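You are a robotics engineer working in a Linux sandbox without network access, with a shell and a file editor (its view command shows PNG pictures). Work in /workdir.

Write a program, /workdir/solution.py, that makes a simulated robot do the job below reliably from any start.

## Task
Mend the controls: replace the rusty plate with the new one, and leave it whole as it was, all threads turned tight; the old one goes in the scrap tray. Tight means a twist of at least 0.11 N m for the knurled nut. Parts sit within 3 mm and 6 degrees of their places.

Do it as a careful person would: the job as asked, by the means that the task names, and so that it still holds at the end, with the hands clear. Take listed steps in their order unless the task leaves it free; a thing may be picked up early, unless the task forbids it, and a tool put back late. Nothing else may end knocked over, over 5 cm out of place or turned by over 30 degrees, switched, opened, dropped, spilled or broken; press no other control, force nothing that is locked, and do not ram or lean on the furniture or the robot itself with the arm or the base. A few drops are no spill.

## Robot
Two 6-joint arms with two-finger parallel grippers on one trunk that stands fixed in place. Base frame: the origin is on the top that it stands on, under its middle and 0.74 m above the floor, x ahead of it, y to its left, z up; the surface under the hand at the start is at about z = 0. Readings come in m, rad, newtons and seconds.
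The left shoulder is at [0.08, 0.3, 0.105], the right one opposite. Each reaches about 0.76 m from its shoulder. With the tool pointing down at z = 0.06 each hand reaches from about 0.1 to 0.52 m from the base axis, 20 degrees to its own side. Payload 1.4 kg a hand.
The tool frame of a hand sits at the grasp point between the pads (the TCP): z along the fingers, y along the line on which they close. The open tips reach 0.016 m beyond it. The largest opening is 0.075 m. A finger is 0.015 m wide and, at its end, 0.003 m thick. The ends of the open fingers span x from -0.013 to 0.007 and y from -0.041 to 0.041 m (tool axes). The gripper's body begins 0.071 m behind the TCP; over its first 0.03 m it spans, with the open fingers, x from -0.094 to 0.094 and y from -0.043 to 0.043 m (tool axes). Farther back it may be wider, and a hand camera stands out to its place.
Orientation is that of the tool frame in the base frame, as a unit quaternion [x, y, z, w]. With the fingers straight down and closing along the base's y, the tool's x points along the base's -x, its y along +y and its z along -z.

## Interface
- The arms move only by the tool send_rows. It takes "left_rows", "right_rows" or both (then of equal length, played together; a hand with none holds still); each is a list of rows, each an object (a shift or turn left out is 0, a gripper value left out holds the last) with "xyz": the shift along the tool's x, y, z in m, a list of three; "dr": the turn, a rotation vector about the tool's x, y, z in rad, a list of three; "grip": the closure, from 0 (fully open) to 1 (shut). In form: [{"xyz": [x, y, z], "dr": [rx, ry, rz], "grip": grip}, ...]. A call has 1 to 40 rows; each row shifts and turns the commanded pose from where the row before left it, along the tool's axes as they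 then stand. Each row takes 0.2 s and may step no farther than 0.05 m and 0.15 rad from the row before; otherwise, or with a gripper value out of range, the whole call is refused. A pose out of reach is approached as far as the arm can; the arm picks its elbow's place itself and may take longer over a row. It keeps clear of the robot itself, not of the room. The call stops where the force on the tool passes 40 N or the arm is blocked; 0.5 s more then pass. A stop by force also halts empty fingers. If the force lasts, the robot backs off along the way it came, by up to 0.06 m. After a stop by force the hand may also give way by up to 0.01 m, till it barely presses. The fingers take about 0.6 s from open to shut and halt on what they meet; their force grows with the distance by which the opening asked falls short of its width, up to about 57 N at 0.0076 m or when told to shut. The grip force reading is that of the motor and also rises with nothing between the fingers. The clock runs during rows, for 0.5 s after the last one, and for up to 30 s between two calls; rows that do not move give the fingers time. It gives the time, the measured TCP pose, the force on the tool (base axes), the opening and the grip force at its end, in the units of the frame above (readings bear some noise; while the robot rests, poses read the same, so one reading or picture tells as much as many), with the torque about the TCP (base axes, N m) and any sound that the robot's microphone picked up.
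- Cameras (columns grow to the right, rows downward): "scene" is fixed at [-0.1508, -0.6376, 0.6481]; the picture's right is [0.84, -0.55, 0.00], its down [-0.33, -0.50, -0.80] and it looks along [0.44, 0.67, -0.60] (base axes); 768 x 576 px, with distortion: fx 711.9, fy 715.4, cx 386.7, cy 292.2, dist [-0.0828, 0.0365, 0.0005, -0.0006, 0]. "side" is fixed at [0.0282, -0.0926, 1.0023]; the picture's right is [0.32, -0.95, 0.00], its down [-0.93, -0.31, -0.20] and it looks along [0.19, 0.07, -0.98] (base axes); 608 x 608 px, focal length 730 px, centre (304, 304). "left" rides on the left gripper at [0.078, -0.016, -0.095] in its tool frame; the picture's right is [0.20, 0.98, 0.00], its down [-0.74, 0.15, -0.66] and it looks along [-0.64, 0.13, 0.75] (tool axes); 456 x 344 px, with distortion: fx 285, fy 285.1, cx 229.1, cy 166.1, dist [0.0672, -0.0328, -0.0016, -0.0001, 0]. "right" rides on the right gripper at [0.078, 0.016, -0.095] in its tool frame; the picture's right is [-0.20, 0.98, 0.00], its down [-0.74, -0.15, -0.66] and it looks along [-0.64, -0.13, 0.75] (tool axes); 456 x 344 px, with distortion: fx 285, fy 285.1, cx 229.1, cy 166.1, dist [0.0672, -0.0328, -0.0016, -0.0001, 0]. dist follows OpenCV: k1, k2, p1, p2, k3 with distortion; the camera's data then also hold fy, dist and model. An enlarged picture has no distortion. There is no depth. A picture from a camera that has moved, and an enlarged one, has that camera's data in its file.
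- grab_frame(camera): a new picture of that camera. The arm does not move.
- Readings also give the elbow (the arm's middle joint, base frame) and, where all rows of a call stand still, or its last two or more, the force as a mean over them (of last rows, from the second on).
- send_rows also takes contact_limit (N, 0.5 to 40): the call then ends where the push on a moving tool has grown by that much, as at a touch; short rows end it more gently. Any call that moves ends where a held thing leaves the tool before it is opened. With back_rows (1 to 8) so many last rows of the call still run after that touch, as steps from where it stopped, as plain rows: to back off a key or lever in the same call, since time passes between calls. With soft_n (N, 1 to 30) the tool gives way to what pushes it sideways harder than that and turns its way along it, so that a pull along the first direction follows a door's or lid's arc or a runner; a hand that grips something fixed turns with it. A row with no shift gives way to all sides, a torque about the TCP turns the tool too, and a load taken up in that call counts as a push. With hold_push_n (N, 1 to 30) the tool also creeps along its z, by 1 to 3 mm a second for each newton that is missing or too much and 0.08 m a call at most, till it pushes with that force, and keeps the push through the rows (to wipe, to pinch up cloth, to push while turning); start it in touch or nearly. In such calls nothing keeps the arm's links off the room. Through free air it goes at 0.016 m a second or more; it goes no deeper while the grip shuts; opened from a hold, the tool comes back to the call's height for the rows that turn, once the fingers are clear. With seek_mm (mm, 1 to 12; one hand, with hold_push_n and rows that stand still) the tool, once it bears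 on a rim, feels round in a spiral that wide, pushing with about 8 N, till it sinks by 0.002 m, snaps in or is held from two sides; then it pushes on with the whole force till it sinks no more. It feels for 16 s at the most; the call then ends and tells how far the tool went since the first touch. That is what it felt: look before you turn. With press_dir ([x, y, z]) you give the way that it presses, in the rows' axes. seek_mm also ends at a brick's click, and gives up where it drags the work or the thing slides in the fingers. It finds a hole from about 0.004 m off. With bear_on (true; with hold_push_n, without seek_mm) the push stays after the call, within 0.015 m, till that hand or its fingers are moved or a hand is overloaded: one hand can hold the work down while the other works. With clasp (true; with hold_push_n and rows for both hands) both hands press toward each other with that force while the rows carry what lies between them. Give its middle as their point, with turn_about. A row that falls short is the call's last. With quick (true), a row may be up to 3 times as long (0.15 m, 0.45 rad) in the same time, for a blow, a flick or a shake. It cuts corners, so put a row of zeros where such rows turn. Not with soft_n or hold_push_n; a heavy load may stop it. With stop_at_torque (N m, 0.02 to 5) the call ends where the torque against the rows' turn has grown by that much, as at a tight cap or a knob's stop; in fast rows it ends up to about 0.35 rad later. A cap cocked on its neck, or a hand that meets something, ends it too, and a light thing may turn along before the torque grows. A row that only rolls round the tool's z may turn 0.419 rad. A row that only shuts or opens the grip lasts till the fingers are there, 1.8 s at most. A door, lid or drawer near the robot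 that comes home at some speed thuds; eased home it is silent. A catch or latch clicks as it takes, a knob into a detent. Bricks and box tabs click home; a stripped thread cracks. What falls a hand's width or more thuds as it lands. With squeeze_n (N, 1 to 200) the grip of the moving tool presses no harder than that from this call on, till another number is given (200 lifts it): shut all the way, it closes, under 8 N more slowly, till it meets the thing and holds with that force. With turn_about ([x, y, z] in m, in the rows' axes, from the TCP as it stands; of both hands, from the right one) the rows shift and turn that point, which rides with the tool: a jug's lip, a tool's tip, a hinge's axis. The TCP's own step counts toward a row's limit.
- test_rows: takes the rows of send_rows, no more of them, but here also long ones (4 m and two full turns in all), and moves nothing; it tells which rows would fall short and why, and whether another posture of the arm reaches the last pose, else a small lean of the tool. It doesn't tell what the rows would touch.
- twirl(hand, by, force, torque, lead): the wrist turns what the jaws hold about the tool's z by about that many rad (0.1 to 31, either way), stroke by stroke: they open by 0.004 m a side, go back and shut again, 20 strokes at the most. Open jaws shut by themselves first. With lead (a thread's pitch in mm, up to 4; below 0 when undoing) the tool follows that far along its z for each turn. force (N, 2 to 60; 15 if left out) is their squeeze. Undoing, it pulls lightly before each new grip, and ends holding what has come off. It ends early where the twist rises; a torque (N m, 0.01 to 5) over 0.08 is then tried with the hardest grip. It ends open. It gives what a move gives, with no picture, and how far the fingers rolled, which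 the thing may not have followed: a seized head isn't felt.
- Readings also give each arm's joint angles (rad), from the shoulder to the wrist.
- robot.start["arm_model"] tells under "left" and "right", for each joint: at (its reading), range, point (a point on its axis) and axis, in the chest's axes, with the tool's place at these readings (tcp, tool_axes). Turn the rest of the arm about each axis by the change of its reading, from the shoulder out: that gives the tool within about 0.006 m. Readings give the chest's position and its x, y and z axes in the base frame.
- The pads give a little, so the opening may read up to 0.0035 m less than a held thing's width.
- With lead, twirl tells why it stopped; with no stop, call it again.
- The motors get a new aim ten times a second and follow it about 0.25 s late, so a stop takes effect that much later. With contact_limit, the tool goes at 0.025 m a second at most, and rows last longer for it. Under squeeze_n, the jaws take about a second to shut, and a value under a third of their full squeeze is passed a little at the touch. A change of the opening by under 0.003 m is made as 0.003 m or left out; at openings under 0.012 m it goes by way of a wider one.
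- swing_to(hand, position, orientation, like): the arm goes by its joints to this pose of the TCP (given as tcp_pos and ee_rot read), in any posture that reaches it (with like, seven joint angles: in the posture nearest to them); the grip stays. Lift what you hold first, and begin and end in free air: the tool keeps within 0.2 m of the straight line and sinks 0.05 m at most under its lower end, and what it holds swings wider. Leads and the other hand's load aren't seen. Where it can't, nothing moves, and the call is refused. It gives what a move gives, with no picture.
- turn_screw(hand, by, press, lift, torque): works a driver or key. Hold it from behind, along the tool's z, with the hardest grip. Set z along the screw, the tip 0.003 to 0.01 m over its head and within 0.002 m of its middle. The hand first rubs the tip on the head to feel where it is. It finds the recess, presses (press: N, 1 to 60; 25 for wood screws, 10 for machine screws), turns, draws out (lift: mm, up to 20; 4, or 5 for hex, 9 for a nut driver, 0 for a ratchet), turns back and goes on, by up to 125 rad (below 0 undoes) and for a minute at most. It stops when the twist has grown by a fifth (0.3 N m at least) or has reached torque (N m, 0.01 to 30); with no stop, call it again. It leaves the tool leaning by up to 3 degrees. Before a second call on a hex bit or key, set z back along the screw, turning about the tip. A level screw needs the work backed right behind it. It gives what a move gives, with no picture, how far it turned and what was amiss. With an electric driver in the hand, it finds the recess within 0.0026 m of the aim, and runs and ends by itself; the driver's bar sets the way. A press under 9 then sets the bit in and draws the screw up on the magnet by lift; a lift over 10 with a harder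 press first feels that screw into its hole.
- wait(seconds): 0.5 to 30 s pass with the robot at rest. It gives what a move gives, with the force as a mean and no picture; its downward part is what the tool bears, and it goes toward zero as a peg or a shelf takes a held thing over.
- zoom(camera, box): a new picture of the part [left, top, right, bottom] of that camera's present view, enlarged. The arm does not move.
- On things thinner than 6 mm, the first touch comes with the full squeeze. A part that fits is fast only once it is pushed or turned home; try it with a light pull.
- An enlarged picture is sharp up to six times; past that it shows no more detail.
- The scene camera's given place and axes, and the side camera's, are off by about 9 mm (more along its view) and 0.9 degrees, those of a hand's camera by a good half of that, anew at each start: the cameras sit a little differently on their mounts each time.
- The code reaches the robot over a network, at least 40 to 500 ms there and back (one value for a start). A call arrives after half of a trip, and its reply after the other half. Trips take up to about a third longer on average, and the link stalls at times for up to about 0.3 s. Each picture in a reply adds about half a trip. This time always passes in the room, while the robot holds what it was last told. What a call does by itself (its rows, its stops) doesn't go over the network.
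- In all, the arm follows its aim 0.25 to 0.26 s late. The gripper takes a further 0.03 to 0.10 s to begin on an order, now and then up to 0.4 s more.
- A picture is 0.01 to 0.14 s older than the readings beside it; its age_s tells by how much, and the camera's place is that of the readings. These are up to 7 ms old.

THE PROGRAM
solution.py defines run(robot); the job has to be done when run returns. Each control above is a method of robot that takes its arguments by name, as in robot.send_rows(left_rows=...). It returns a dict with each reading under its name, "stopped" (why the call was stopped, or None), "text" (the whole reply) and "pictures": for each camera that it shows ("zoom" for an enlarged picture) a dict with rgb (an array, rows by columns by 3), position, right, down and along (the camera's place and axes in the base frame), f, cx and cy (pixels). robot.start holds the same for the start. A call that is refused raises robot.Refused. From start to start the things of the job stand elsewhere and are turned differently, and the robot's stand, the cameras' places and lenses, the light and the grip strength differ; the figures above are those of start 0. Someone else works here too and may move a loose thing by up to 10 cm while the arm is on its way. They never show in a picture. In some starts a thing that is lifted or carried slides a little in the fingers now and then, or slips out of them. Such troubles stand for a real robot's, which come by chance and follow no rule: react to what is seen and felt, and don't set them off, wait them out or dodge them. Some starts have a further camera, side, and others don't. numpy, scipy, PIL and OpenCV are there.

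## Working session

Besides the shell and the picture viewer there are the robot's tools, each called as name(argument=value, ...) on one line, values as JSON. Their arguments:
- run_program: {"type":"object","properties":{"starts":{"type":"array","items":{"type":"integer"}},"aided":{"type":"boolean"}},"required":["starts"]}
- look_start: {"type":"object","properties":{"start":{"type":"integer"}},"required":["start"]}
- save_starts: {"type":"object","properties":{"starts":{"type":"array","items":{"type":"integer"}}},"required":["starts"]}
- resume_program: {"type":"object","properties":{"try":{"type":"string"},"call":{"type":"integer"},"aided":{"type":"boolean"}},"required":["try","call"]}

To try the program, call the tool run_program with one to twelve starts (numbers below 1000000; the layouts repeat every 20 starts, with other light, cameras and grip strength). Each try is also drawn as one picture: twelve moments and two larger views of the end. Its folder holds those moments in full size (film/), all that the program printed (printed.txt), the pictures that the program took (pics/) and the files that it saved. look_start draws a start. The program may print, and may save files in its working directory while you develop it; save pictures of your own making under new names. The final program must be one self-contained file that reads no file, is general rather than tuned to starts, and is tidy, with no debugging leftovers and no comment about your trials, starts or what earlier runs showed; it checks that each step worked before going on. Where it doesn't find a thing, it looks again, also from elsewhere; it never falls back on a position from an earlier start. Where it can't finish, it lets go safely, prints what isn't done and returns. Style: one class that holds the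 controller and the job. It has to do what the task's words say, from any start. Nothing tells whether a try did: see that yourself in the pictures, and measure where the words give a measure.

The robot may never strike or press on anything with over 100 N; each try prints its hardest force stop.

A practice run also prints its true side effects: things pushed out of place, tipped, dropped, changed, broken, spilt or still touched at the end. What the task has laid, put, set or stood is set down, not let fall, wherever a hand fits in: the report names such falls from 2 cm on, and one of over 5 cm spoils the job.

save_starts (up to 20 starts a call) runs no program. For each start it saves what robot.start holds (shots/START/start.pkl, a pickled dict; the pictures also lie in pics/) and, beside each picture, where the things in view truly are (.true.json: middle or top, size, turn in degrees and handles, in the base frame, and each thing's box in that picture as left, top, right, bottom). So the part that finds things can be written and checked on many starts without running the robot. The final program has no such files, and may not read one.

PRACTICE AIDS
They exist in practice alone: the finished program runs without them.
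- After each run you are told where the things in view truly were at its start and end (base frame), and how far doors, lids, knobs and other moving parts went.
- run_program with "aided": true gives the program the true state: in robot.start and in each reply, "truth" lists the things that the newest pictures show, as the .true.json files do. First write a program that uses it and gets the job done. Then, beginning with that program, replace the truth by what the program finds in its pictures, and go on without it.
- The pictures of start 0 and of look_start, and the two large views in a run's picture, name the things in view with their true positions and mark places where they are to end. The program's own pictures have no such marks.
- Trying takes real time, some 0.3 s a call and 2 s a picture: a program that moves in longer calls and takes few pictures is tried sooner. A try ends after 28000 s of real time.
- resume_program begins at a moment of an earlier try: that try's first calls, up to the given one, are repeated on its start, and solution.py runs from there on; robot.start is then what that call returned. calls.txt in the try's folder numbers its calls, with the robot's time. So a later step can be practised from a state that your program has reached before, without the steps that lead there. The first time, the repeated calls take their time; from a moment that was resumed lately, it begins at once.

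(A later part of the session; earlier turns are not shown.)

```bash
cd /workdir; python3 -c "
import json,glob,pickle,numpy as np
for s in range(20):
    seen={}
    for f in glob.glob(f'shots/{s}/pics/*.true.json'):
        for t in json.load(open(f))['things']:
            if 'centre' in t: seen[(t['name'],tuple(t['centre']))]=t
    d=pickle.load(open(f'shots/{s}/start.pkl','rb'))
    print('== start',s,list(d['pictures']),d['left_tcp_pos'],d['right_tcp_pos'],d['chest position'],d['pictures']['scene']['position'],d['pictures']['scene']['rgb'].shape,d['pictures']['left']['f'],d['pictures']['left']['rgb'].shape)
    for k,t in sorted(seen.items()):
        print('   ',t['name'],t['centre'],t.get('size'),t.get('yaw'))
"; python3 -c "import cv2,scipy,numpy,PIL;print(cv2.__version__,scipy.__version__,numpy.__version__)"; python3 -c "import matplotlib"; python3 -c "import sklearn"; python3 -c "import torch"; which gcc g++
```

```text
== start 0 ['scene', 'right', 'left', 'side'] [0.398, 0.2964, 0.1041] [0.3969, -0.2965, 0.1215] [-0.0001, -0.0002, 0.1051] [-0.1508 -0.6376  0.6481] (576, 768, 3) 285.0 (344, 456, 3)
    control jig [0.232, -0.02, 0.032] [0.2, 0.09, 0.063] -90.0
    control leaflet [0.535, -0.07, 0.133] [0.42, 0.193, 0.265] -85.0
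    control parts board [0.233, 0.225, 0.01] [0.18, 0.15, 0.019] -127.0
    dome knob [0.232, -0.068, 0.062] [0.019, 0.019, 0.019] -90.0
    dome knob [0.232, -0.02, 0.062] [0.019, 0.019, 0.019] -90.0
    dome knob [0.232, 0.028, 0.062] [0.019, 0.019, 0.019] -90.0
    knurled nut [0.232, -0.068, 0.047] [0.016, 0.016, 0.006] -90.0
    knurled nut [0.232, -0.02, 0.047] [0.016, 0.016, 0.006] -90.0
    knurled nut [0.232, 0.028, 0.047] [0.016, 0.016, 0.006] -90.0
    new plate [0.272, 0.197, 0.02] [0.16, 0.034, 0.002] -127.0
    rusty plate [0.232, -0.02, 0.043] [0.16, 0.034, 0.002] -90.0
    scrap tray [0.274, -0.266, 0.014] [0.21, 0.1, 0.028] -75.0
    yellow patch lead [0.353, -0.566, 0.003] None None
== start 1 ['scene', 'right', 'left', 'side'] [0.3056, 0.2971, 0.1271] [0.3966, -0.2969, 0.1223] [0.0001, -0.0002, 0.1051] [-0.3681  0.6376  0.4038] (576, 768, 3) 285.0 (344, 456, 3)
    blue patch lead [0.271, -0.466, 0.003] None None
    control jig [0.232, 0.08, 0.032] [0.2, 0.09, 0.063] -90.0
    control leaflet [0.491, 0.083, 0.133] [0.42, 0.193, 0.265] -82.0
    control parts board [0.239, 0.313, 0.01] [0.18, 0.15, 0.019] -99.0
    dome knob [0.232, 0.032, 0.062] [0.019, 0.019, 0.019] -90.0
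    dome knob [0.232, 0.08, 0.062] [0.019, 0.019, 0.019] -90.0
    dome knob [0.232, 0.128, 0.062] [0.019, 0.019, 0.019] -90.0
    knurled nut [0.232, 0.032, 0.047] [0.016, 0.016, 0.006] -90.0
    knurled nut [0.232, 0.08, 0.047] [0.016, 0.016, 0.006] -90.0
    new plate [0.286, 0.306, 0.02] [0.16, 0.034, 0.002] -99.0
    rusty plate [0.232, 0.08, 0.043] [0.16, 0.034, 0.002] -90.0
    scrap tray [0.209, -0.197, 0.014] [0.21, 0.1, 0.028] -64.0
    yellow patch lead [0.353, -0.466, 0.003] None None
    yellow plug [0.333, -0.55, 0.006] [0.012, 0.012, 0.048] 96.0
    yellow plug [0.373, -0.55, 0.006] [0.012, 0.012, 0.048] 65.0
== start 2 ['scene', 'right', 'left', 'side'] [0.3973, 0.2966, 0.1166] [0.396, -0.297, 0.122] [-0.0, -0.0, 0.1051] [-0.1153 -0.2972  0.8317] (576, 768, 3) 285.0 (344, 456, 3)
    blue patch lead [0.321, -0.466, 0.003] None None
    control jig [0.282, 0.08, 0.032] [0.2, 0.09, 0.063] -90.0
    control leaflet [0.584, 0.077, 0.133] [0.42, 0.193, 0.265] -91.0
    control parts board [0.244, 0.34, 0.01] [0.18, 0.15, 0.019] -102.0
    dome knob [0.282, 0.032, 0.062] [0.019, 0.019, 0.019] -90.0
    dome knob [0.282, 0.08, 0.062] [0.019, 0.019, 0.019] -90.0
    dome knob [0.282, 0.128, 0.062] [0.019, 0.019, 0.019] -90.0
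    knurled nut [0.282, 0.032, 0.047] [0.016, 0.016, 0.006] -90.0
    knurled nut [0.282, 0.08, 0.047] [0.016, 0.016, 0.006] -90.0
    knurled nut [0.282, 0.128, 0.047] [0.016, 0.016, 0.006] -90.0
    new plate [0.291, 0.33, 0.02] [0.16, 0.034, 0.002] -102.0
    rusty plate [0.282, 0.08, 0.043] [0.16, 0.034, 0.002] -90.0
    scrap tray [0.297, -0.166, 0.014] [0.21, 0.1, 0.028] -91.0
    yellow patch lead [0.403, -0.466, 0.003] None None
== start 3 ['scene', 'right', 'left', 'side'] [0.3964, 0.2962, 0.1292] [0.3967, -0.2975, 0.1269] [-0.0001, -0.0001, 0.1049] [0.1012 0.8591 0.4555] (576, 768, 3) 285.0 (344, 456, 3)
    blue patch lead [0.321, -0.416, 0.003] None None
    control jig [0.282, 0.13, 0.032] [0.2, 0.09, 0.063] -90.0
    control leaflet [0.59, 0.183, 0.133] [0.42, 0.193, 0.265] -100.0
    control parts board [0.292, 0.354, 0.01] [0.18, 0.15, 0.019] -83.0
    dome knob [0.282, 0.082, 0.062] [0.019, 0.019, 0.019] -90.0
    dome knob [0.282, 0.13, 0.062] [0.019, 0.019, 0.019] -90.0
    dome knob [0.282, 0.178, 0.062] [0.019, 0.019, 0.019] -90.0
    knurled nut [0.282, 0.082, 0.047] [0.016, 0.016, 0.006] -90.0
    knurled nut [0.282, 0.13, 0.047] [0.016, 0.016, 0.006] -90.0
    knurled nut [0.282, 0.178, 0.047] [0.016, 0.016, 0.006] -90.0
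    new plate [0.339, 0.36, 0.02] [0.16, 0.034, 0.002] -83.0
    rusty plate [0.282, 0.13, 0.043] [0.16, 0.034, 0.002] -90.0
    yellow patch lead [0.403, -0.416, 0.003] None None
    yellow plug [0.383, -0.5, 0.006] [0.012, 0.012, 0.048] 96.0
    yellow plug [0.423, -0.5, 0.006] [0.012, 0.012, 0.048] 65.0
== start 4 ['scene', 'right', 'left', 'side'] [0.3925, 0.2964, 0.1176] [0.3965, -0.2966, 0.1222] [-0.0001, 0.0002, 0.1051] [-0.2048 -0.5382  0.7   ] (576, 768, 3) 285.0 (344, 456, 3)
    blue patch lead [0.271, -0.566, 0.003] None None
    control jig [0.232, -0.02, 0.032] [0.2, 0.09, 0.063] -90.0
    control leaflet [0.486, 0.023, 0.133] [0.42, 0.193, 0.265] -103.0
    control parts board [0.215, 0.226, 0.01] [0.18, 0.15, 0.019] -87.0
    dome knob [0.232, -0.068, 0.062] [0.019, 0.019, 0.019] -90.0
    dome knob [0.232, -0.02, 0.062] [0.019, 0.019, 0.019] -90.0
    dome knob [0.232, 0.028, 0.062] [0.019, 0.019, 0.019] -90.0
    knurled nut [0.232, -0.068, 0.047] [0.016, 0.016, 0.006] -90.0
    knurled nut [0.232, -0.02, 0.047] [0.016, 0.016, 0.006] -90.0
    knurled nut [0.232, 0.028, 0.047] [0.016, 0.016, 0.006] -90.0
    new plate [0.263, 0.229, 0.02] [0.16, 0.034, 0.002] -87.0
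    rusty plate [0.232, -0.02, 0.043] [0.16, 0.034, 0.002] -90.0
    scrap tray [0.244, -0.26, 0.014] [0.21, 0.1, 0.028] -97.0
    yellow patch lead [0.353, -0.566, 0.003] None None
    yellow plug [0.373, -0.65, 0.006] [0.012, 0.012, 0.048] 65.0
== start 5 ['scene', 'right', 'left', 'side'] [0.3954, 0.2971, 0.122] [0.3972, -0.2967, 0.1223] [0.0002, -0.0001, 0.1051] [-0.2653 -0.4129  0.71  ] (576, 768, 3) 285.0 (344, 456, 3)
    blue patch lead [0.321, -0.516, 0.003] None None
    control jig [0.282, 0.03, 0.032] [0.2, 0.09, 0.063] -90.0
    control leaflet [0.565, 0.017, 0.133] [0.42, 0.193, 0.265] -95.0
    control parts board [0.291, 0.265, 0.01] [0.18, 0.15, 0.019] -108.0
    dome knob [0.282, -0.018, 0.062] [0.019, 0.019, 0.019] -90.0
    dome knob [0.282, 0.03, 0.062] [0.019, 0.019, 0.019] -90.0
    dome knob [0.282, 0.078, 0.062] [0.019, 0.019, 0.019] -90.0
    knurled nut [0.282, -0.018, 0.047] [0.016, 0.016, 0.006] -90.0
    knurled nut [0.282, 0.03, 0.047] [0.016, 0.016, 0.006] -90.0
    knurled nut [0.282, 0.078, 0.047] [0.016, 0.016, 0.006] -90.0
    new plate [0.337, 0.251, 0.02] [0.16, 0.034, 0.002] -108.0
    red patch lead [0.239, -0.517, 0.003] None None
    rusty plate [0.282, 0.03, 0.043] [0.16, 0.034, 0.002] -90.0
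    scrap tray [0.255, -0.243, 0.014] [0.21, 0.1, 0.028] -75.0
    yellow patch lead [0.403, -0.516, 0.003] None None
== start 6 ['scene', 'right', 'left', 'side'] [0.304, 0.2963, 0.1384] [0.3984, -0.2965, 0.1215] [-0.0, 0.0, 0.1049] [-0.1311 -0.069   0.9704] (576, 768, 3) 285.0 (344, 456, 3)
    blue patch lead [0.271, -0.466, 0.003] None None
    blue plug [0.251, -0.55, 0.006] [0.012, 0.012, 0.048] 125.0
    blue plug [0.291, -0.55, 0.006] [0.012, 0.012, 0.048] 87.0
    control jig [0.232, 0.08, 0.032] [0.2, 0.09, 0.063] -90.0
    control parts board [0.201, 0.335, 0.01] [0.18, 0.15, 0.019] -91.0
    dome knob [0.232, 0.032, 0.062] [0.019, 0.019, 0.019] -90.0
    dome knob [0.232, 0.08, 0.062] [0.019, 0.019, 0.019] -90.0
    dome knob [0.232, 0.128, 0.062] [0.019, 0.019, 0.019] -90.0
    new plate [0.249, 0.334, 0.02] [0.16, 0.034, 0.002] -91.0
    red patch lead [0.189, -0.467, 0.003] None None
    rusty plate [0.232, 0.08, 0.043] [0.16, 0.034, 0.002] -90.0
    scrap tray [0.183, -0.208, 0.014] [0.21, 0.1, 0.028] -95.0
    yellow patch lead [0.353, -0.466, 0.003] None None
    yellow plug [0.333, -0.55, 0.006] [0.012, 0.012, 0.048] 96.0
    yellow plug [0.373, -0.55, 0.006] [0.012, 0.012, 0.048] 65.0
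== start 7 ['scene', 'right', 'left', 'side'] [0.3941, 0.2967, 0.1179] [0.3964, -0.2967, 0.1222] [-0.0001, 0.0, 0.1051] [-0.1409 -0.3697  0.8487] (576, 768, 3) 285.0 (344, 456, 3)
    blue patch lead [0.321, -0.616, 0.003] None None
    carton [0.117, 0.56, 0.011] [0.088, 0.03, 0.021] 0.0
    control jig [0.282, -0.07, 0.032] [0.2, 0.09, 0.063] -90.0
    control leaflet [0.586, -0.031, 0.133] [0.42, 0.193, 0.265] -103.0
    control parts board [0.26, 0.197, 0.01] [0.18, 0.15, 0.019] -72.0
    dome knob [0.282, -0.118, 0.062] [0.019, 0.019, 0.019] -90.0
    dome knob [0.282, -0.07, 0.062] [0.019, 0.019, 0.019] -90.0
    dome knob [0.282, -0.022, 0.062] [0.019, 0.019, 0.019] -90.0
    knurled nut [0.282, -0.118, 0.047] [0.016, 0.016, 0.006] -90.0
    knurled nut [0.282, -0.07, 0.047] [0.016, 0.016, 0.006] -90.0
    knurled nut [0.282, -0.022, 0.047] [0.016, 0.016, 0.006] -90.0
    new plate [0.306, 0.212, 0.02] [0.16, 0.034, 0.002] -72.0
    rusty plate [0.282, -0.07, 0.043] [0.16, 0.034, 0.002] -90.0
    scrap tray [0.281, -0.309, 0.014] [0.21, 0.1, 0.028] -104.0
    yellow patch lead [0.403, -0.616, 0.003] None None
== start 8 ['scene', 'right', 'left', 'side'] [0.3945, 0.2963, 0.1168] [0.3965, -0.2968, 0.1216] [-0.0001, -0.0001, 0.1049] [-0.0861  0.872   0.3226] (576, 768, 3) 285.0 (344, 456, 3)
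    blue patch lead [0.321, -0.416, 0.003] None None
    control jig [0.282, 0.13, 0.032] [0.2, 0.09, 0.063] -90.0
    control leaflet [0.549, 0.162, 0.133] [0.42, 0.193, 0.265] -81.0
    control parts board [0.25, 0.38, 0.01] [0.18, 0.15, 0.019] -59.0
    dome knob [0.282, 0.082, 0.062] [0.019, 0.019, 0.019] -90.0
    dome knob [0.282, 0.13, 0.062] [0.019, 0.019, 0.019] -90.0
    dome knob [0.282, 0.178, 0.062] [0.019, 0.019, 0.019] -90.0
    knurled nut [0.282, 0.082, 0.047] [0.016, 0.016, 0.006] -90.0
    knurled nut [0.282, 0.13, 0.047] [0.016, 0.016, 0.006] -90.0
    knurled nut [0.282, 0.178, 0.047] [0.016, 0.016, 0.006] -90.0
    new plate [0.291, 0.404, 0.02] [0.16, 0.034, 0.002] -59.0
    red patch lead [0.239, -0.417, 0.003] None None
    rusty plate [0.282, 0.13, 0.043] [0.16, 0.034, 0.002] -90.0
    yellow patch lead [0.403, -0.416, 0.003] None None
    yellow plug [0.423, -0.5, 0.006] [0.012, 0.012, 0.048] 65.0
== start 9 ['scene', 'right', 'left', 'side'] [0.3963, 0.2964, 0.1104] [0.3976, -0.2963, 0.1211] [0.0001, 0.0, 0.105] [-0.2891 -0.4978  0.6288] (576, 768, 3) 285.0 (344, 456, 3)
    blue patch lead [0.321, -0.516, 0.003] None None
    control jig [0.282, 0.03, 0.032] [0.2, 0.09, 0.063] -90.0
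    control leaflet [0.556, 0.062, 0.133] [0.42, 0.193, 0.265] -97.0
    control parts board [0.288, 0.303, 0.01] [0.18, 0.15, 0.019] -103.0
    dome knob [0.282, -0.018, 0.062] [0.019, 0.019, 0.019] -90.0
    dome knob [0.282, 0.03, 0.062] [0.019, 0.019, 0.019] -90.0
    dome knob [0.282, 0.078, 0.062] [0.019, 0.019, 0.019] -90.0
    knurled nut [0.282, -0.018, 0.047] [0.016, 0.016, 0.006] -90.0
    knurled nut [0.282, 0.03, 0.047] [0.016, 0.016, 0.006] -90.0
    knurled nut [0.282, 0.078, 0.047] [0.016, 0.016, 0.006] -90.0
    new plate [0.335, 0.293, 0.02] [0.16, 0.034, 0.002] -103.0
    red patch lead [0.239, -0.517, 0.003] None None
    rusty plate [0.282, 0.03, 0.043] [0.16, 0.034, 0.002] -90.0
    scrap tray [0.253, -0.263, 0.014] [0.21, 0.1, 0.028] -88.0
    yellow patch lead [0.403, -0.516, 0.003] None None
== start 10 ['scene', 'right', 'left', 'side'] [0.396, 0.2968, 0.1372] [0.3963, -0.2964, 0.1217] [0.0001, 0.0002, 0.1051] [-0.0512  0.8625  0.4209] (576, 768, 3) 285.0 (344, 456, 3)
    blue patch lead [0.271, -0.416, 0.003] None None
    blue plug [0.291, -0.5, 0.006] [0.012, 0.012, 0.048] 87.0
    control jig [0.232, 0.13, 0.032] [0.2, 0.09, 0.063] -90.0
    control leaflet [0.5, 0.184, 0.133] [0.42, 0.193, 0.265] -86.0
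    control parts board [0.238, 0.359, 0.01] [0.18, 0.15, 0.019] -110.0
    dome knob [0.232, 0.082, 0.062] [0.019, 0.019, 0.019] -90.0
    dome knob [0.232, 0.13, 0.062] [0.019, 0.019, 0.019] -90.0
    dome knob [0.232, 0.178, 0.062] [0.019, 0.019, 0.019] -90.0
    knurled nut [0.232, 0.082, 0.047] [0.016, 0.016, 0.006] -90.0
    knurled nut [0.232, 0.13, 0.047] [0.016, 0.016, 0.006] -90.0
    knurled nut [0.232, 0.178, 0.047] [0.016, 0.016, 0.006] -90.0
    new plate [0.283, 0.343, 0.02] [0.16, 0.034, 0.002] -110.0
    red patch lead [0.189, -0.417, 0.003] None None
    rusty plate [0.232, 0.13, 0.043] [0.16, 0.034, 0.002] -90.0
    yellow patch lead [0.353, -0.416, 0.003] None None
== start 11 ['scene', 'right', 'left', 'side'] [0.3963, 0.2966, 0.1171] [0.397, -0.2971, 0.1222] [0.0001, -0.0002, 0.1049] [-0.1517 -0.4888  0.6932] (576, 768, 3) 285.0 (344, 456, 3)
    carton [0.247, 0.66, 0.009] [0.058, 0.024, 0.018] 0.0
    control jig [0.282, 0.03, 0.032] [0.2, 0.09, 0.063] -90.0
    control leaflet [0.532, 0.083, 0.133] [0.42, 0.193, 0.265] -101.0
    control parts board [0.249, 0.241, 0.01] [0.18, 0.15, 0.019] -91.0
    dome knob [0.282, -0.018, 0.062] [0.019, 0.019, 0.019] -90.0
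    dome knob [0.282, 0.03, 0.062] [0.019, 0.019, 0.019] -90.0
    dome knob [0.282, 0.078, 0.062] [0.019, 0.019, 0.019] -90.0
    knurled nut [0.282, -0.018, 0.047] [0.016, 0.016, 0.006] -90.0
    knurled nut [0.282, 0.03, 0.047] [0.016, 0.016, 0.006] -90.0
    knurled nut [0.282, 0.078, 0.047] [0.016, 0.016, 0.006] -90.0
    new plate [0.297, 0.24, 0.02] [0.16, 0.034, 0.002] -91.0
    rusty plate [0.282, 0.03, 0.043] [0.16, 0.034, 0.002] -90.0
    scrap tray [0.325, -0.196, 0.014] [0.21, 0.1, 0.028] -87.0
    yellow patch lead [0.403, -0.516, 0.003] None None
== start 12 ['scene', 'right', 'left', 'side'] [0.397, 0.2971, 0.1167] [0.398, -0.2966, 0.1216] [-0.0001, -0.0, 0.1049] [-0.098  -0.4234  0.8702] (576, 768, 3) 285.0 (344, 456, 3)
    blue patch lead [0.271, -0.566, 0.003] None None
    carton [0.197, 0.61, 0.009] [0.058, 0.024, 0.018] 0.0
    control jig [0.232, -0.02, 0.032] [0.2, 0.09, 0.063] -90.0
    control leaflet [0.523, -0.028, 0.133] [0.42, 0.193, 0.265] -88.0
    control parts board [0.237, 0.23, 0.01] [0.18, 0.15, 0.019] -102.0
    dome knob [0.232, -0.068, 0.062] [0.019, 0.019, 0.019] -90.0
    dome knob [0.232, -0.02, 0.062] [0.019, 0.019, 0.019] -90.0
    dome knob [0.232, 0.028, 0.062] [0.019, 0.019, 0.019] -90.0
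    knurled nut [0.232, -0.02, 0.047] [0.016, 0.016, 0.006] -90.0
    knurled nut [0.232, 0.028, 0.047] [0.016, 0.016, 0.006] -90.0
    new plate [0.284, 0.22, 0.02] [0.16, 0.034, 0.002] -102.0
    red patch lead [0.189, -0.567, 0.003] None None
    rusty plate [0.232, -0.02, 0.043] [0.16, 0.034, 0.002] -90.0
    scrap tray [0.276, -0.256, 0.014] [0.21, 0.1, 0.028] -110.0
    yellow patch lead [0.353, -0.566, 0.003] None None
== start 13 ['scene', 'right', 'left', 'side'] [0.3979, 0.2965, 0.1193] [0.3963, -0.2964, 0.1223] [-0.0001, 0.0001, 0.1048] [-0.2884  0.597   0.4968] (576, 768, 3) 285.0 (344, 456, 3)
    blue patch lead [0.321, -0.466, 0.003] None None
    control jig [0.282, 0.08, 0.032] [0.2, 0.09, 0.063] -90.0
    control parts board [0.259, 0.325, 0.01] [0.18, 0.15, 0.019] -82.0
    dome knob [0.282, 0.032, 0.062] [0.019, 0.019, 0.019] -90.0
    dome knob [0.282, 0.08, 0.062] [0.019, 0.019, 0.019] -90.0
    dome knob [0.282, 0.128, 0.062] [0.019, 0.019, 0.019] -90.0
    knurled nut [0.282, 0.032, 0.047] [0.016, 0.016, 0.006] -90.0
    knurled nut [0.282, 0.08, 0.047] [0.016, 0.016, 0.006] -90.0
    knurled nut [0.282, 0.128, 0.047] [0.016, 0.016, 0.006] -90.0
    new plate [0.306, 0.331, 0.02] [0.16, 0.034, 0.002] -82.0
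    red patch lead [0.239, -0.467, 0.003] None None
    rusty plate [0.282, 0.08, 0.043] [0.16, 0.034, 0.002] -90.0
    scrap tray [0.267, -0.17, 0.014] [0.21, 0.1, 0.028] -115.0
    yellow patch lead [0.403, -0.466, 0.003] None None
    yellow plug [0.383, -0.55, 0.006] [0.012, 0.012, 0.048] 96.0
== start 14 ['scene', 'right', 'left', 'side'] [0.3943, 0.2967, 0.1173] [0.3982, -0.2967, 0.1217] [0.0001, 0.0, 0.105] [-0.2784  0.369   0.7208] (576, 768, 3) 285.0 (344, 456, 3)
    blue patch lead [0.321, -0.516, 0.003] None None
    control jig [0.282, 0.03, 0.032] [0.2, 0.09, 0.063] -90.0
    control leaflet [0.55, 0.034, 0.133] [0.42, 0.193, 0.265] -77.0
    control parts board [0.261, 0.28, 0.01] [0.18, 0.15, 0.019] -93.0
    dome knob [0.282, -0.018, 0.062] [0.019, 0.019, 0.019] -90.0
    dome knob [0.282, 0.03, 0.062] [0.019, 0.019, 0.019] -90.0
    dome knob [0.282, 0.078, 0.062] [0.019, 0.019, 0.019] -90.0
    knurled nut [0.282, -0.018, 0.047] [0.016, 0.016, 0.006] -90.0
    knurled nut [0.282, 0.03, 0.047] [0.016, 0.016, 0.006] -90.0
    knurled nut [0.282, 0.078, 0.047] [0.016, 0.016, 0.006] -90.0
    new plate [0.309, 0.278, 0.02] [0.16, 0.034, 0.002] -93.0
    red patch lead [0.239, -0.517, 0.003] None None
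    rusty plate [0.282, 0.03, 0.043] [0.16, 0.034, 0.002] -90.0
    scrap tray [0.251, -0.226, 0.014] [0.21, 0.1, 0.028] -86.0
    yellow patch lead [0.403, -0.516, 0.003] None None
== start 15 ['scene', 'right', 'left', 'side'] [0.3961, 0.2964, 0.1162] [0.3976, -0.296, 0.1214] [-0.0001, 0.0, 0.105] [-0.2144 -0.6529  0.4522] (576, 768, 3) 285.0 (344, 456, 3)
    blue patch lead [0.271, -0.516, 0.003] None None
    control jig [0.232, 0.03, 0.032] [0.2, 0.09, 0.063] -90.0
    control leaflet [0.515, 0.008, 0.133] [0.42, 0.193, 0.265] -92.0
    control parts board [0.237, 0.293, 0.01] [0.18, 0.15, 0.019] -95.0
    dome knob [0.232, -0.018, 0.062] [0.019, 0.019, 0.019] -90.0
    dome knob [0.232, 0.03, 0.062] [0.019, 0.019, 0.019] -90.0
    dome knob [0.232, 0.078, 0.062] [0.019, 0.019, 0.019] -90.0
    knurled nut [0.232, -0.018, 0.047] [0.016, 0.016, 0.006] -90.0
    knurled nut [0.232, 0.03, 0.047] [0.016, 0.016, 0.006] -90.0
    knurled nut [0.232, 0.078, 0.047] [0.016, 0.016, 0.006] -90.0
    new plate [0.285, 0.289, 0.02] [0.16, 0.034, 0.002] -95.0
    red patch lead [0.189, -0.517, 0.003] None None
    rusty plate [0.232, 0.03, 0.043] [0.16, 0.034, 0.002] -90.0
    scrap tray [0.211, -0.206, 0.014] [0.21, 0.1, 0.028] -104.0
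    yellow patch lead [0.353, -0.516, 0.003] None None
== start 16 ['scene', 'right', 'left', 'side'] [0.3959, 0.2966, 0.1175] [0.3969, -0.297, 0.1221] [-0.0001, 0.0, 0.1049] [0.4396 0.8003 0.4026] (576, 768, 3) 285.0 (344, 456, 3)
    blue patch lead [0.321, -0.516, 0.003] None None
    control jig [0.282, 0.03, 0.032] [0.2, 0.09, 0.063] -90.0
    control leaflet [0.552, -0.025, 0.133] [0.42, 0.193, 0.265] -93.0
    control parts board [0.273, 0.285, 0.01] [0.18, 0.15, 0.019] -85.0
    dome knob [0.282, -0.018, 0.062] [0.019, 0.019, 0.019] -90.0
    dome knob [0.282, 0.03, 0.062] [0.019, 0.019, 0.019] -90.0
    dome knob [0.282, 0.078, 0.062] [0.019, 0.019, 0.019] -90.0
    knurled nut [0.282, -0.018, 0.047] [0.016, 0.016, 0.006] -90.0
    knurled nut [0.282, 0.03, 0.047] [0.016, 0.016, 0.006] -90.0
    knurled nut [0.282, 0.078, 0.047] [0.016, 0.016, 0.006] -90.0
    new plate [0.321, 0.289, 0.02] [0.16, 0.034, 0.002] -85.0
    red patch lead [0.239, -0.517, 0.003] None None
    rusty plate [0.282, 0.03, 0.043] [0.16, 0.034, 0.002] -90.0
    scrap tray [0.24, -0.236, 0.014] [0.21, 0.1, 0.028] -97.0
    yellow patch lead [0.403, -0.516, 0.003] None None
== start 17 ['scene', 'right', 'left', 'side'] [0.3966, 0.2969, 0.1174] [0.3982, -0.2969, 0.1218] [-0.0, 0.0001, 0.105] [-0.0385 -0.4049  0.8418] (576, 768, 3) 285.0 (344, 456, 3)
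    blue patch lead [0.321, -0.466, 0.003] None None
    control jig [0.282, 0.08, 0.032] [0.2, 0.09, 0.063] -90.0
    control leaflet [0.577, 0.026, 0.133] [0.42, 0.193, 0.265] -79.0
    control parts board [0.263, 0.305, 0.01] [0.18, 0.15, 0.019] -76.0
    dome knob [0.282, 0.032, 0.062] [0.019, 0.019, 0.019] -90.0
    dome knob [0.282, 0.08, 0.062] [0.019, 0.019, 0.019] -90.0
    dome knob [0.282, 0.128, 0.062] [0.019, 0.019, 0.019] -90.0
    knurled nut [0.282, 0.032, 0.047] [0.016, 0.016, 0.006] -90.0
    knurled nut [0.282, 0.128, 0.047] [0.016, 0.016, 0.006] -90.0
    new plate [0.309, 0.317, 0.02] [0.16, 0.034, 0.002] -76.0
    rusty plate [0.282, 0.08, 0.043] [0.16, 0.034, 0.002] -90.0
    scrap tray [0.316, -0.206, 0.014] [0.21, 0.1, 0.028] -103.0
    yellow patch lead [0.403, -0.466, 0.003] None None
== start 18 ['scene', 'right', 'left', 'side'] [0.3987, 0.2971, 0.1136] [0.3971, -0.2968, 0.1224] [0.0002, -0.0002, 0.1051] [-0.3208 -0.453   0.6133] (576, 768, 3) 285.0 (344, 456, 3)
    blue patch lead [0.321, -0.516, 0.003] None None
    control jig [0.282, 0.03, 0.032] [0.2, 0.09, 0.063] -90.0
    control leaflet [0.569, 0.024, 0.133] [0.42, 0.193, 0.265] -97.0
    control parts board [0.246, 0.276, 0.01] [0.18, 0.15, 0.019] -113.0
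    dome knob [0.282, -0.018, 0.062] [0.019, 0.019, 0.019] -90.0
    dome knob [0.282, 0.03, 0.062] [0.019, 0.019, 0.019] -90.0
    dome knob [0.282, 0.078, 0.062] [0.019, 0.019, 0.019] -90.0
    knurled nut [0.282, -0.018, 0.047] [0.016, 0.016, 0.006] -90.0
    knurled nut [0.282, 0.03, 0.047] [0.016, 0.016, 0.006] -90.0
    knurled nut [0.282, 0.078, 0.047] [0.016, 0.016, 0.006] -90.0
    new plate [0.29, 0.258, 0.02] [0.16, 0.034, 0.002] -113.0
    red patch lead [0.239, -0.517, 0.003] None None
    rusty plate [0.282, 0.03, 0.043] [0.16, 0.034, 0.002] -90.0
    scrap tray [0.3, -0.26, 0.014] [0.21, 0.1, 0.028] -96.0
    yellow patch lead [0.403, -0.516, 0.003] None None
== start 19 ['scene', 'right', 'left', 'side'] [0.398, 0.2969, 0.1173] [0.397, -0.2967, 0.1217] [-0.0002, 0.0002, 0.105] [-0.3418  0.6213  0.3348] (576, 768, 3) 285.0 (344, 456, 3)
    blue patch lead [0.271, -0.516, 0.003] None None
    control leaflet [0.52, 0.026, 0.133] [0.42, 0.193, 0.265] -87.0
    control parts board [0.204, 0.262, 0.01] [0.18, 0.15, 0.019] -97.0
    dome knob [0.232, -0.018, 0.062] [0.019, 0.019, 0.019] -90.0
    dome knob [0.232, 0.03, 0.062] [0.019, 0.019, 0.019] -90.0
    dome knob [0.232, 0.078, 0.062] [0.019, 0.019, 0.019] -90.0
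    knurled nut [0.232, -0.018, 0.047] [0.016, 0.016, 0.006] -90.0
    knurled nut [0.232, 0.03, 0.047] [0.016, 0.016, 0.006] -90.0
    knurled nut [0.232, 0.078, 0.047] [0.016, 0.016, 0.006] -90.0
    new plate [0.252, 0.256, 0.02] [0.16, 0.034, 0.002] -97.0
    red patch lead [0.189, -0.517, 0.003] None None
    rusty plate [0.232, 0.03, 0.043] [0.16, 0.034, 0.002] -90.0
    scrap tray [0.258, -0.235, 0.014] [0.21, 0.1, 0.028] -106.0
    yellow patch lead [0.353, -0.516, 0.003] None None
    yellow plug [0.373, -0.6, 0.006] [0.012, 0.012, 0.048] 65.0
4.12.0 1.16.1 2.3.5Traceback (most recent call last):
  File "<string>", line 1, in <module>
    import matplotlib
ModuleNotFoundError: No module named 'matplotlib'
Traceback (most recent call last):
  File "<string>", line 1, in <module>
    import sklearn
ModuleNotFoundError: No module named 'sklearn'
Traceback (most recent call last):
  File "<string>", line 1, in <module>
    import torch
ModuleNotFoundError: No module named 'torch'
which: no gcc in (/usr/local/sbin:/usr/local/bin:/usr/sbin:/usr/bin:/sbin:/bin)
which: no g++ in (/usr/local/sbin:/usr/local/bin:/usr/sbin:/usr/bin:/sbin:/bin)
```

```bash
cd /workdir; mkdir -p v; python3 -c "
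from PIL import Image
for cam,sz in (('scene',(480,360)),('side',(380,380))):
  for part in range(2):
    ss=range(part*10,part*10+10)
    cols=4
    W=Image.new('RGB',(sz[0]*cols,sz[1]*3))
    for i,s in enumerate(ss):
        W.paste(Image.open(f'shots/{s}/pics/000_{cam}.png').resize(sz,Image.LANCZOS),((i%cols)*sz[0],(i//cols)*sz[1]))
    W.save(f'v/m_{cam}{part}.png')
Image.open('shots/0/pics/000_side.png').crop((40,0,600,400)).resize((1680,1200),Image.LANCZOS).save('v/a.png')
"
```

```text
(no output)
```

View /workdir/v/m_scene0.png

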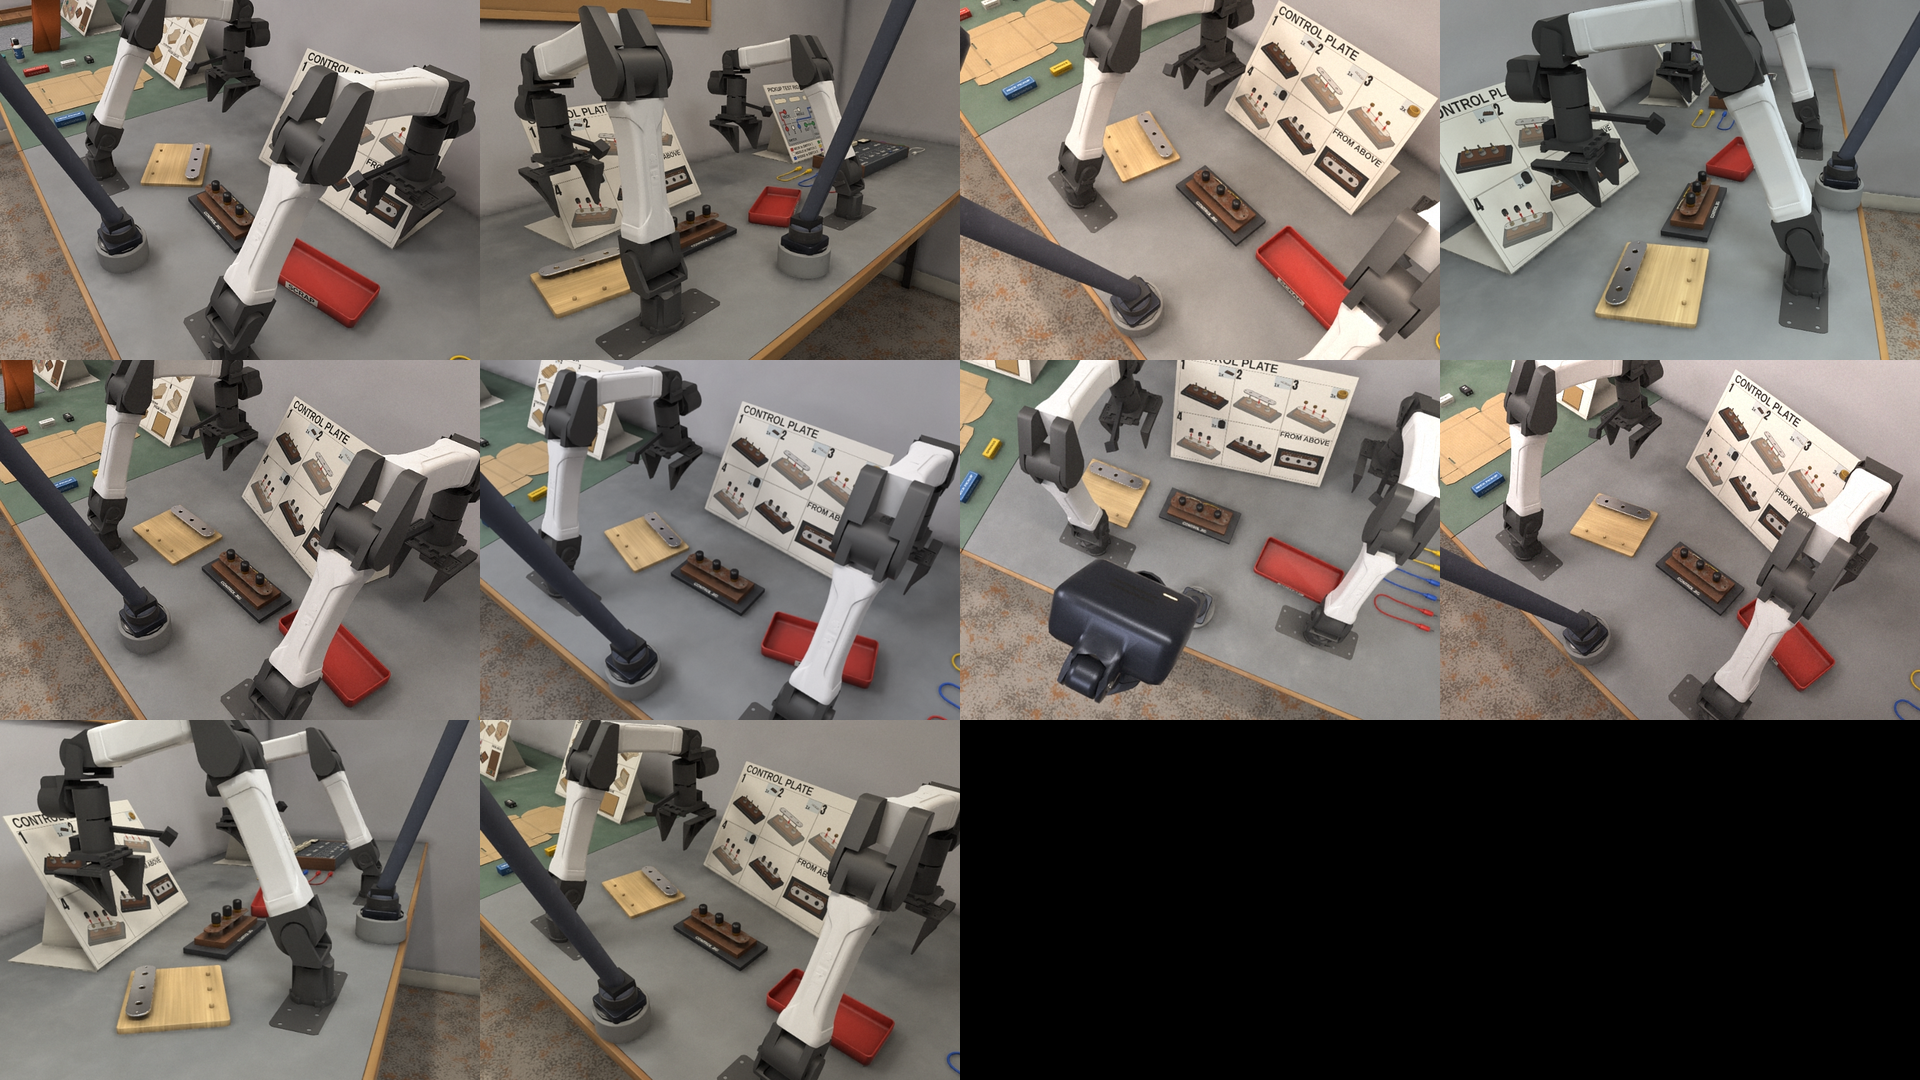

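View /workdir/v/a.png

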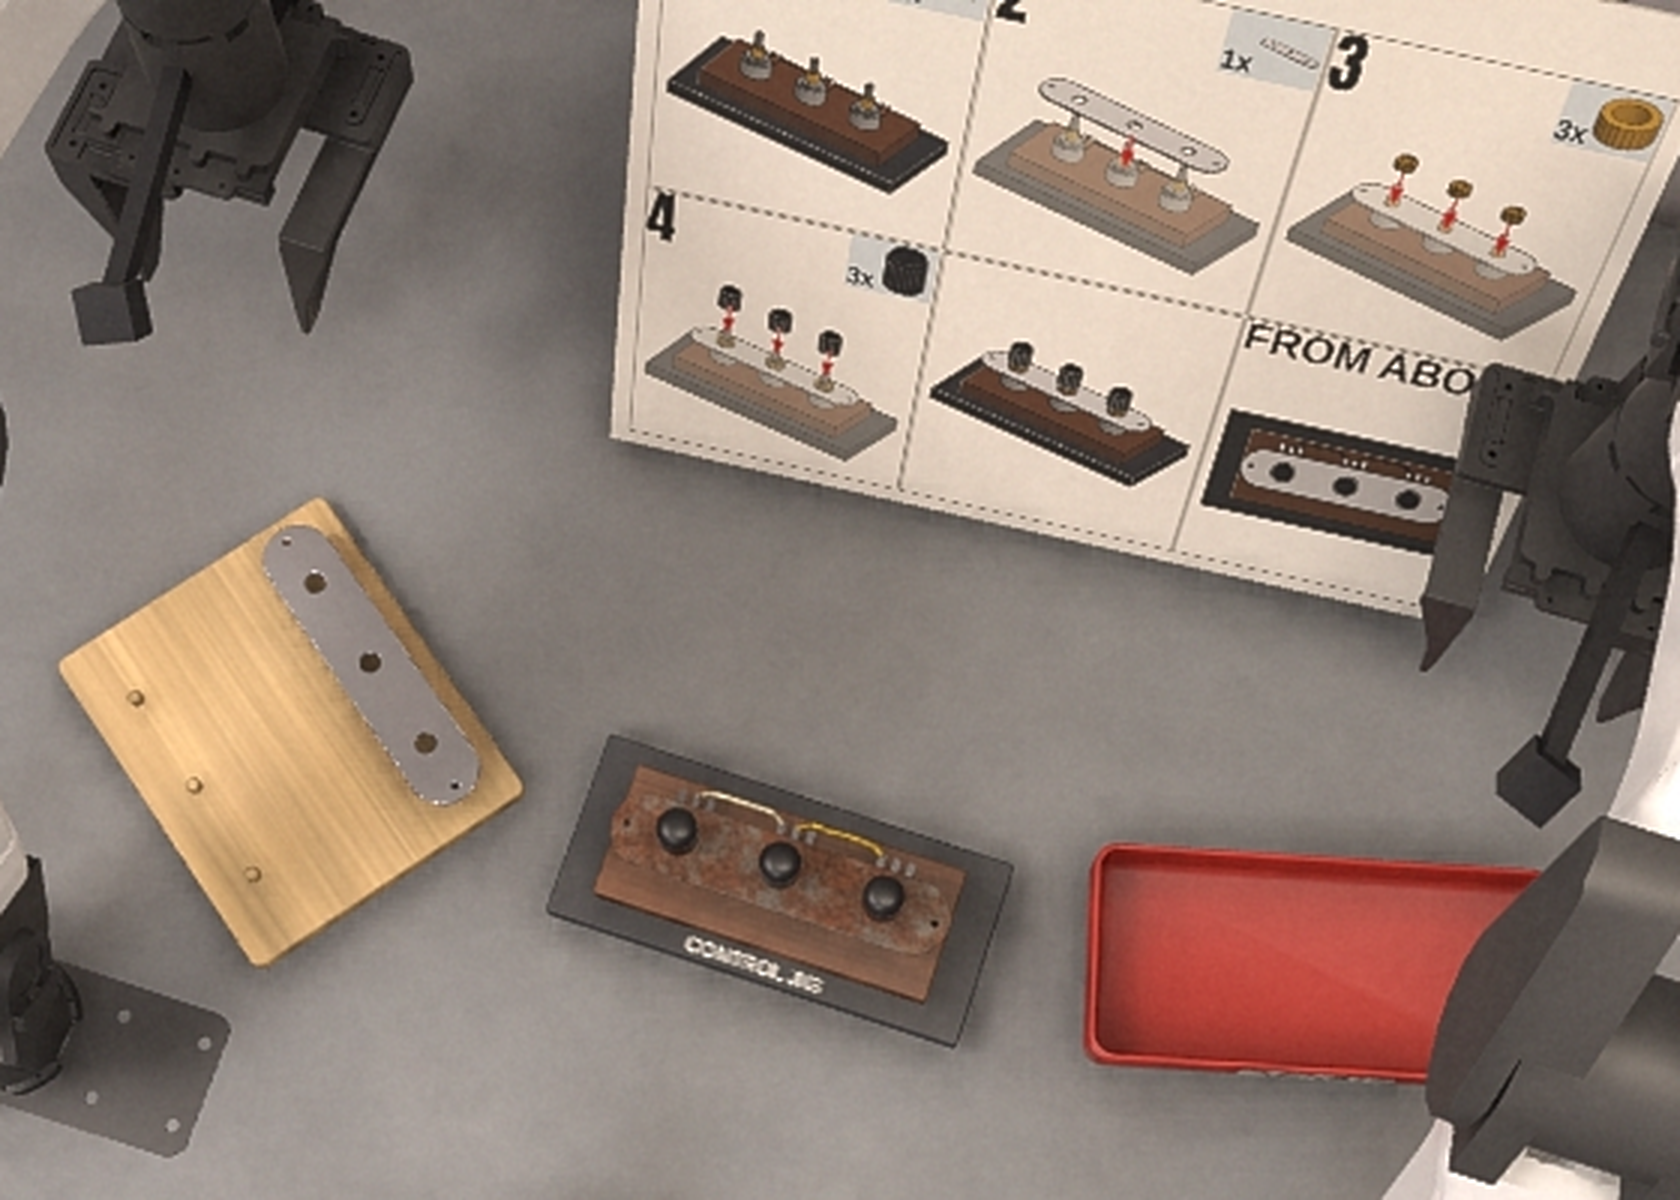

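```bash
cd /workdir; cat > solution.py <<'EOF'
import numpy as np, os, pickle, time
from scipy.spatial.transform import Rotation as Ro
def pose(r,h): return np.array(r[h+'_tcp_pos']), Ro.from_quat(r[h+'_ee_rot']).as_matrix()
def down(yaw):
    return Ro.from_euler('z',yaw).as_matrix()@np.diag([-1.,1,-1])
def rows(p0,R0,p1,R1,step=0.03,astep=0.12):
    rv=Ro.from_matrix(R0.T@R1).as_rotvec()
    n=int(max(1,np.ceil(np.linalg.norm(p1-p0)/step),np.ceil(np.linalg.norm(rv)/astep)))
    out=[];R=R0
    for i in range(n):
        out.append({'xyz':list(map(float,R.T@(p1-p0)/n)),'dr':list(map(float,rv/n))})
        R=R@Ro.from_rotvec(rv/n).as_matrix()
    return out
def run(robot):
    print(os.getcwd(), os.listdir('.'), os.path.exists('/workdir/shots'))
    print([a for a in dir(robot) if not a.startswith('_')])
    r=robot.start
    print(r.get('truth'))
    t=time.time()
    z=robot.zoom(camera='side',box=[220,230,380,370]); print(z['text']); print({k:v for k,v in z['pictures']['zoom'].items() if k!='rgb'}, z['pictures']['zoom']['rgb'].shape, list(z))
    print('dt',time.time()-t)
    z=robot.zoom(camera='side',box=[240,0,608,210]);print(z['pictures']['zoom']['rgb'].shape)
    p,R=pose(r,'left')
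    for tgt,yaw in [((0.33,0.25,0.16),0),((0.232,0.028,0.16),0),((0.232,0.028,0.10),0),((0.232,0.028,0.10),-0.8)]:
        p1=np.array(tgt);R1=down(yaw)
        t=time.time()
        r=robot.send_rows(left_rows=rows(p,R,p1,R1))
        print('cmd',p1,Ro.from_matrix(R1).as_quat());print(r['text'],list(r['pictures']) if 'pictures' in r else None,time.time()-t)
        p,R=p1,R1
        t=time.time()
        g=robot.grab_frame(camera='left');print(g['text'],time.time()-t,list(g))
    z=robot.zoom(camera='left',box=[150,60,330,200]);print(z['text'],z['pictures']['zoom']['rgb'].shape,{k:v for k,v in z['pictures']['zoom'].items() if k!='rgb'})
    for i in range(4):
        r=robot.send_rows(left_rows=[{'xyz':[0,0,0]}]);print(r['left_tcp_pos'],r['left_ee_rot'],r['time_s'])
    for d in [0.001]*6+[-0.001]*10:
        r=robot.send_rows(left_rows=[{'xyz':[0,d,0]}]);print(d,r['left_tcp_pos'],r['left_ee_rot'],r['left_contact_force'],r['time_s'])
    r=robot.send_rows(left_rows=[{'grip':1.0}]);print(r['text'])
    g=robot.grab_frame(camera='left')
    z=robot.zoom(camera='left',box=[150,60,330,200])
    print(robot.test_rows(left_rows=[{'xyz':[-0.3,0,0]}])['text'])
    print(robot.wait(seconds=1)['text'])
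EOF
```

```text
(no output)
```

run_program(starts=[0], aided=true)

```text
start 0: the program ran to its end; ended at 39 s after 36 calls; force stops 0; side effects: none; picture: runs/002_start0/film.png
truly, at the start (base frame, m): new plate middle [0.272, 0.197, 0.02], turned -127.0 degrees; knurled nut middle [0.232, 0.028, 0.047], turned -90.0 degrees; dome knob middle [0.232, 0.028, 0.062], turned -90.0 degrees; knurled nut middle [0.232, -0.02, 0.047], turned -90.0 degrees; dome knob middle [0.232, -0.02, 0.062], turned -90.0 degrees; knurled nut middle [0.232, -0.068, 0.047], turned -90.0 degrees; dome knob middle [0.232, -0.068, 0.062], turned -90.0 degrees; rusty plate middle [0.232, -0.02, 0.043], turned -90.0 degrees; scrap tray top [0.274, -0.266, 0.004], turned -75.0 degrees; scrap tray middle [0.274, -0.266, 0.014], turned -75.0 degrees; control parts board middle [0.233, 0.225, 0.01], turned -127.0 degrees; control leaflet middle [0.535, -0.07, 0.133], turned -85.0 degrees; yellow patch lead middle [0.353, -0.566, 0.003]; control jig middle [0.232, -0.02, 0.032], turned -90.0 degrees
truly, at the end (base frame, m): new plate middle [0.272, 0.197, 0.02], turned -127.0 degrees; knurled nut middle [0.232, 0.028, 0.047], turned -90.0 degrees; dome knob middle [0.232, 0.028, 0.062], turned -90.0 degrees; knurled nut middle [0.232, -0.02, 0.047], turned -90.0 degrees; dome knob middle [0.232, -0.02, 0.062], turned -90.0 degrees; knurled nut middle [0.232, -0.068, 0.047], turned -90.0 degrees; dome knob middle [0.232, -0.068, 0.062], turned -90.0 degrees; rusty plate middle [0.232, -0.02, 0.043], turned -90.0 degrees; scrap tray top [0.274, -0.266, 0.004], turned -75.0 degrees; control jig middle [0.232, -0.02, 0.032], turned -90.0 degrees;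 scrap tray middle [0.274, -0.266, 0.014], turned -75.0 degrees; control parts board middle [0.233, 0.225, 0.01], turned -127.0 degrees; control leaflet middle [0.535, -0.07, 0.133], turned -85.0 degrees; yellow patch lead middle [0.353, -0.566, 0.003]
.001] [0.2, 0.2, -0.8] 25.2
-0.001 [0.2347, 0.0318, 0.0999] [0.391, 0.921, 0.0, -0.001] [0.7, 0.3, 0.0] 26.2
-0.001 [0.2344, 0.0309, 0.1002] [0.391, 0.921, 0.0, -0.001] [-1.9, 1.7, -1.5] 27.3
-0.001 [0.2338, 0.0304, 0.1002] [0.391, 0.921, 0.0, -0.001] [-0.1, 0.0, -0.7] 28.4
-0.001 [0.2321, 0.0295, 0.1003] [0.391, 0.921, 0.0, -0.001] [-0.7, 1.7, -1.1] 29.5
-0.001 [0.2317, 0.029, 0.1004] [0.391, 0.921, 0.0, -0.001] [0.1, 0.4, -1.0] 30.6
-0.001 [0.2311, 0.0284, 0.1004] [0.391, 0.921, 0.0, -0.001] [-0.1, 1.4, -0.1] 31.7
-0.001 [0.23, 0.0274, 0.1006] [0.391, 0.921, 0.0, 0.0] [-0.6, 0.6, -1.0] 32.8
-0.001 [0.2294, 0.027, 0.1005] [0.391, 0.921, 0.0, 0.0] [0.5, 1.4, 1.3] 33.8
time_s: 35.5
left_tcp_pos: [0.2286, 0.0262, 0.1004]
left_ee_rot: [0.391, 0.92, -0.001, 0.0]
left_contact_force: [-0.2, 0.0, 0.7]
left_mean force: [0.51, 0.02, 0.04]
left_wrist_torque: [0.03, 0.02, 0.01]
left_width: 0.0
left_grip_force: 43.7
left_joint angles: [0.993, 0.358, 0.0, 1.499, 1.285, 1.571, 0.188]
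left_elbow: [0.1209, 0.206, 0.3518]
right_tcp_pos: [0.3969, -0.2964, 0.1215]
right_ee_rot: [0.001, 1.0, 0.003, -0.013]
right_contact_force: [-0.3, -0.5, -0.1]
right_mean force: [-0.1, 0.14, -0.04]
right_wrist_torque: [0.02, 0.01, -0.03]
right_width: 0.075
right_grip_force: 0.1
right_joint angles: [0.007, 0.454, 0.0, 1.286, 1.429, 1.566, 0.009]
right_elbow: [0.1961, -0.2991, 0.3419]
left joints allow a turn about the tool's z of: [2.269, -1.92]
chest position: [-0.0001, -0.0002, 0.1051]
chest axes: [[1.0, 0.0, 0.0], [0.0, 1.0, 0.0], [0.0, 0.0, 1.0]]
left hand would fall short: row 1 (row 1: joint 4 at its end (1 is at the shoulder); short by 0.208 m and 0.0 rad; no clear posture reaches the last pose from here)
time_s: 39.0
left_tcp_pos: [0.2286, 0.0262, 0.1004]
left_ee_rot: [0.391, 0.92, 0.0, 0.0]
left_contact_force: [-0.1, 0.6, 0.7]
left_mean force: [0.08, 0.07, 0.35]
left_wrist_torque: [0.04, 0.0, -0.02]
left_width: 0.0
left_grip_force: 43.7
left_joint angles: [0.993, 0.358, 0.0, 1.499, 1.285, 1.571, 0.188]
left_elbow: [0.1209, 0.206, 0.3518]
right_tcp_pos: [0.3969, -0.2964, 0.1215]
right_ee_rot: [0.001, 1.0, 0.003, -0.013]
right_contact_force: [0.5, 0.3, -0.8]
right_mean force: [0.01, 0.07, -0.05]
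right_wrist_torque: [-0.01, 0.0, -0.02]
right_width: 0.075
right_grip_force: 0.1
right_joint angles: [0.007, 0.454, 0.0, 1.286, 1.429, 1.566, 0.009]
right_elbow: [0.1961, -0.2991, 0.3419]
chest position: [-0.0001, -0.0002, 0.1051]
chest axes: [[1.0, 0.0, 0.0], [0.0, 1.0, 0.0], [0.0, 0.0, 1.0]]
```

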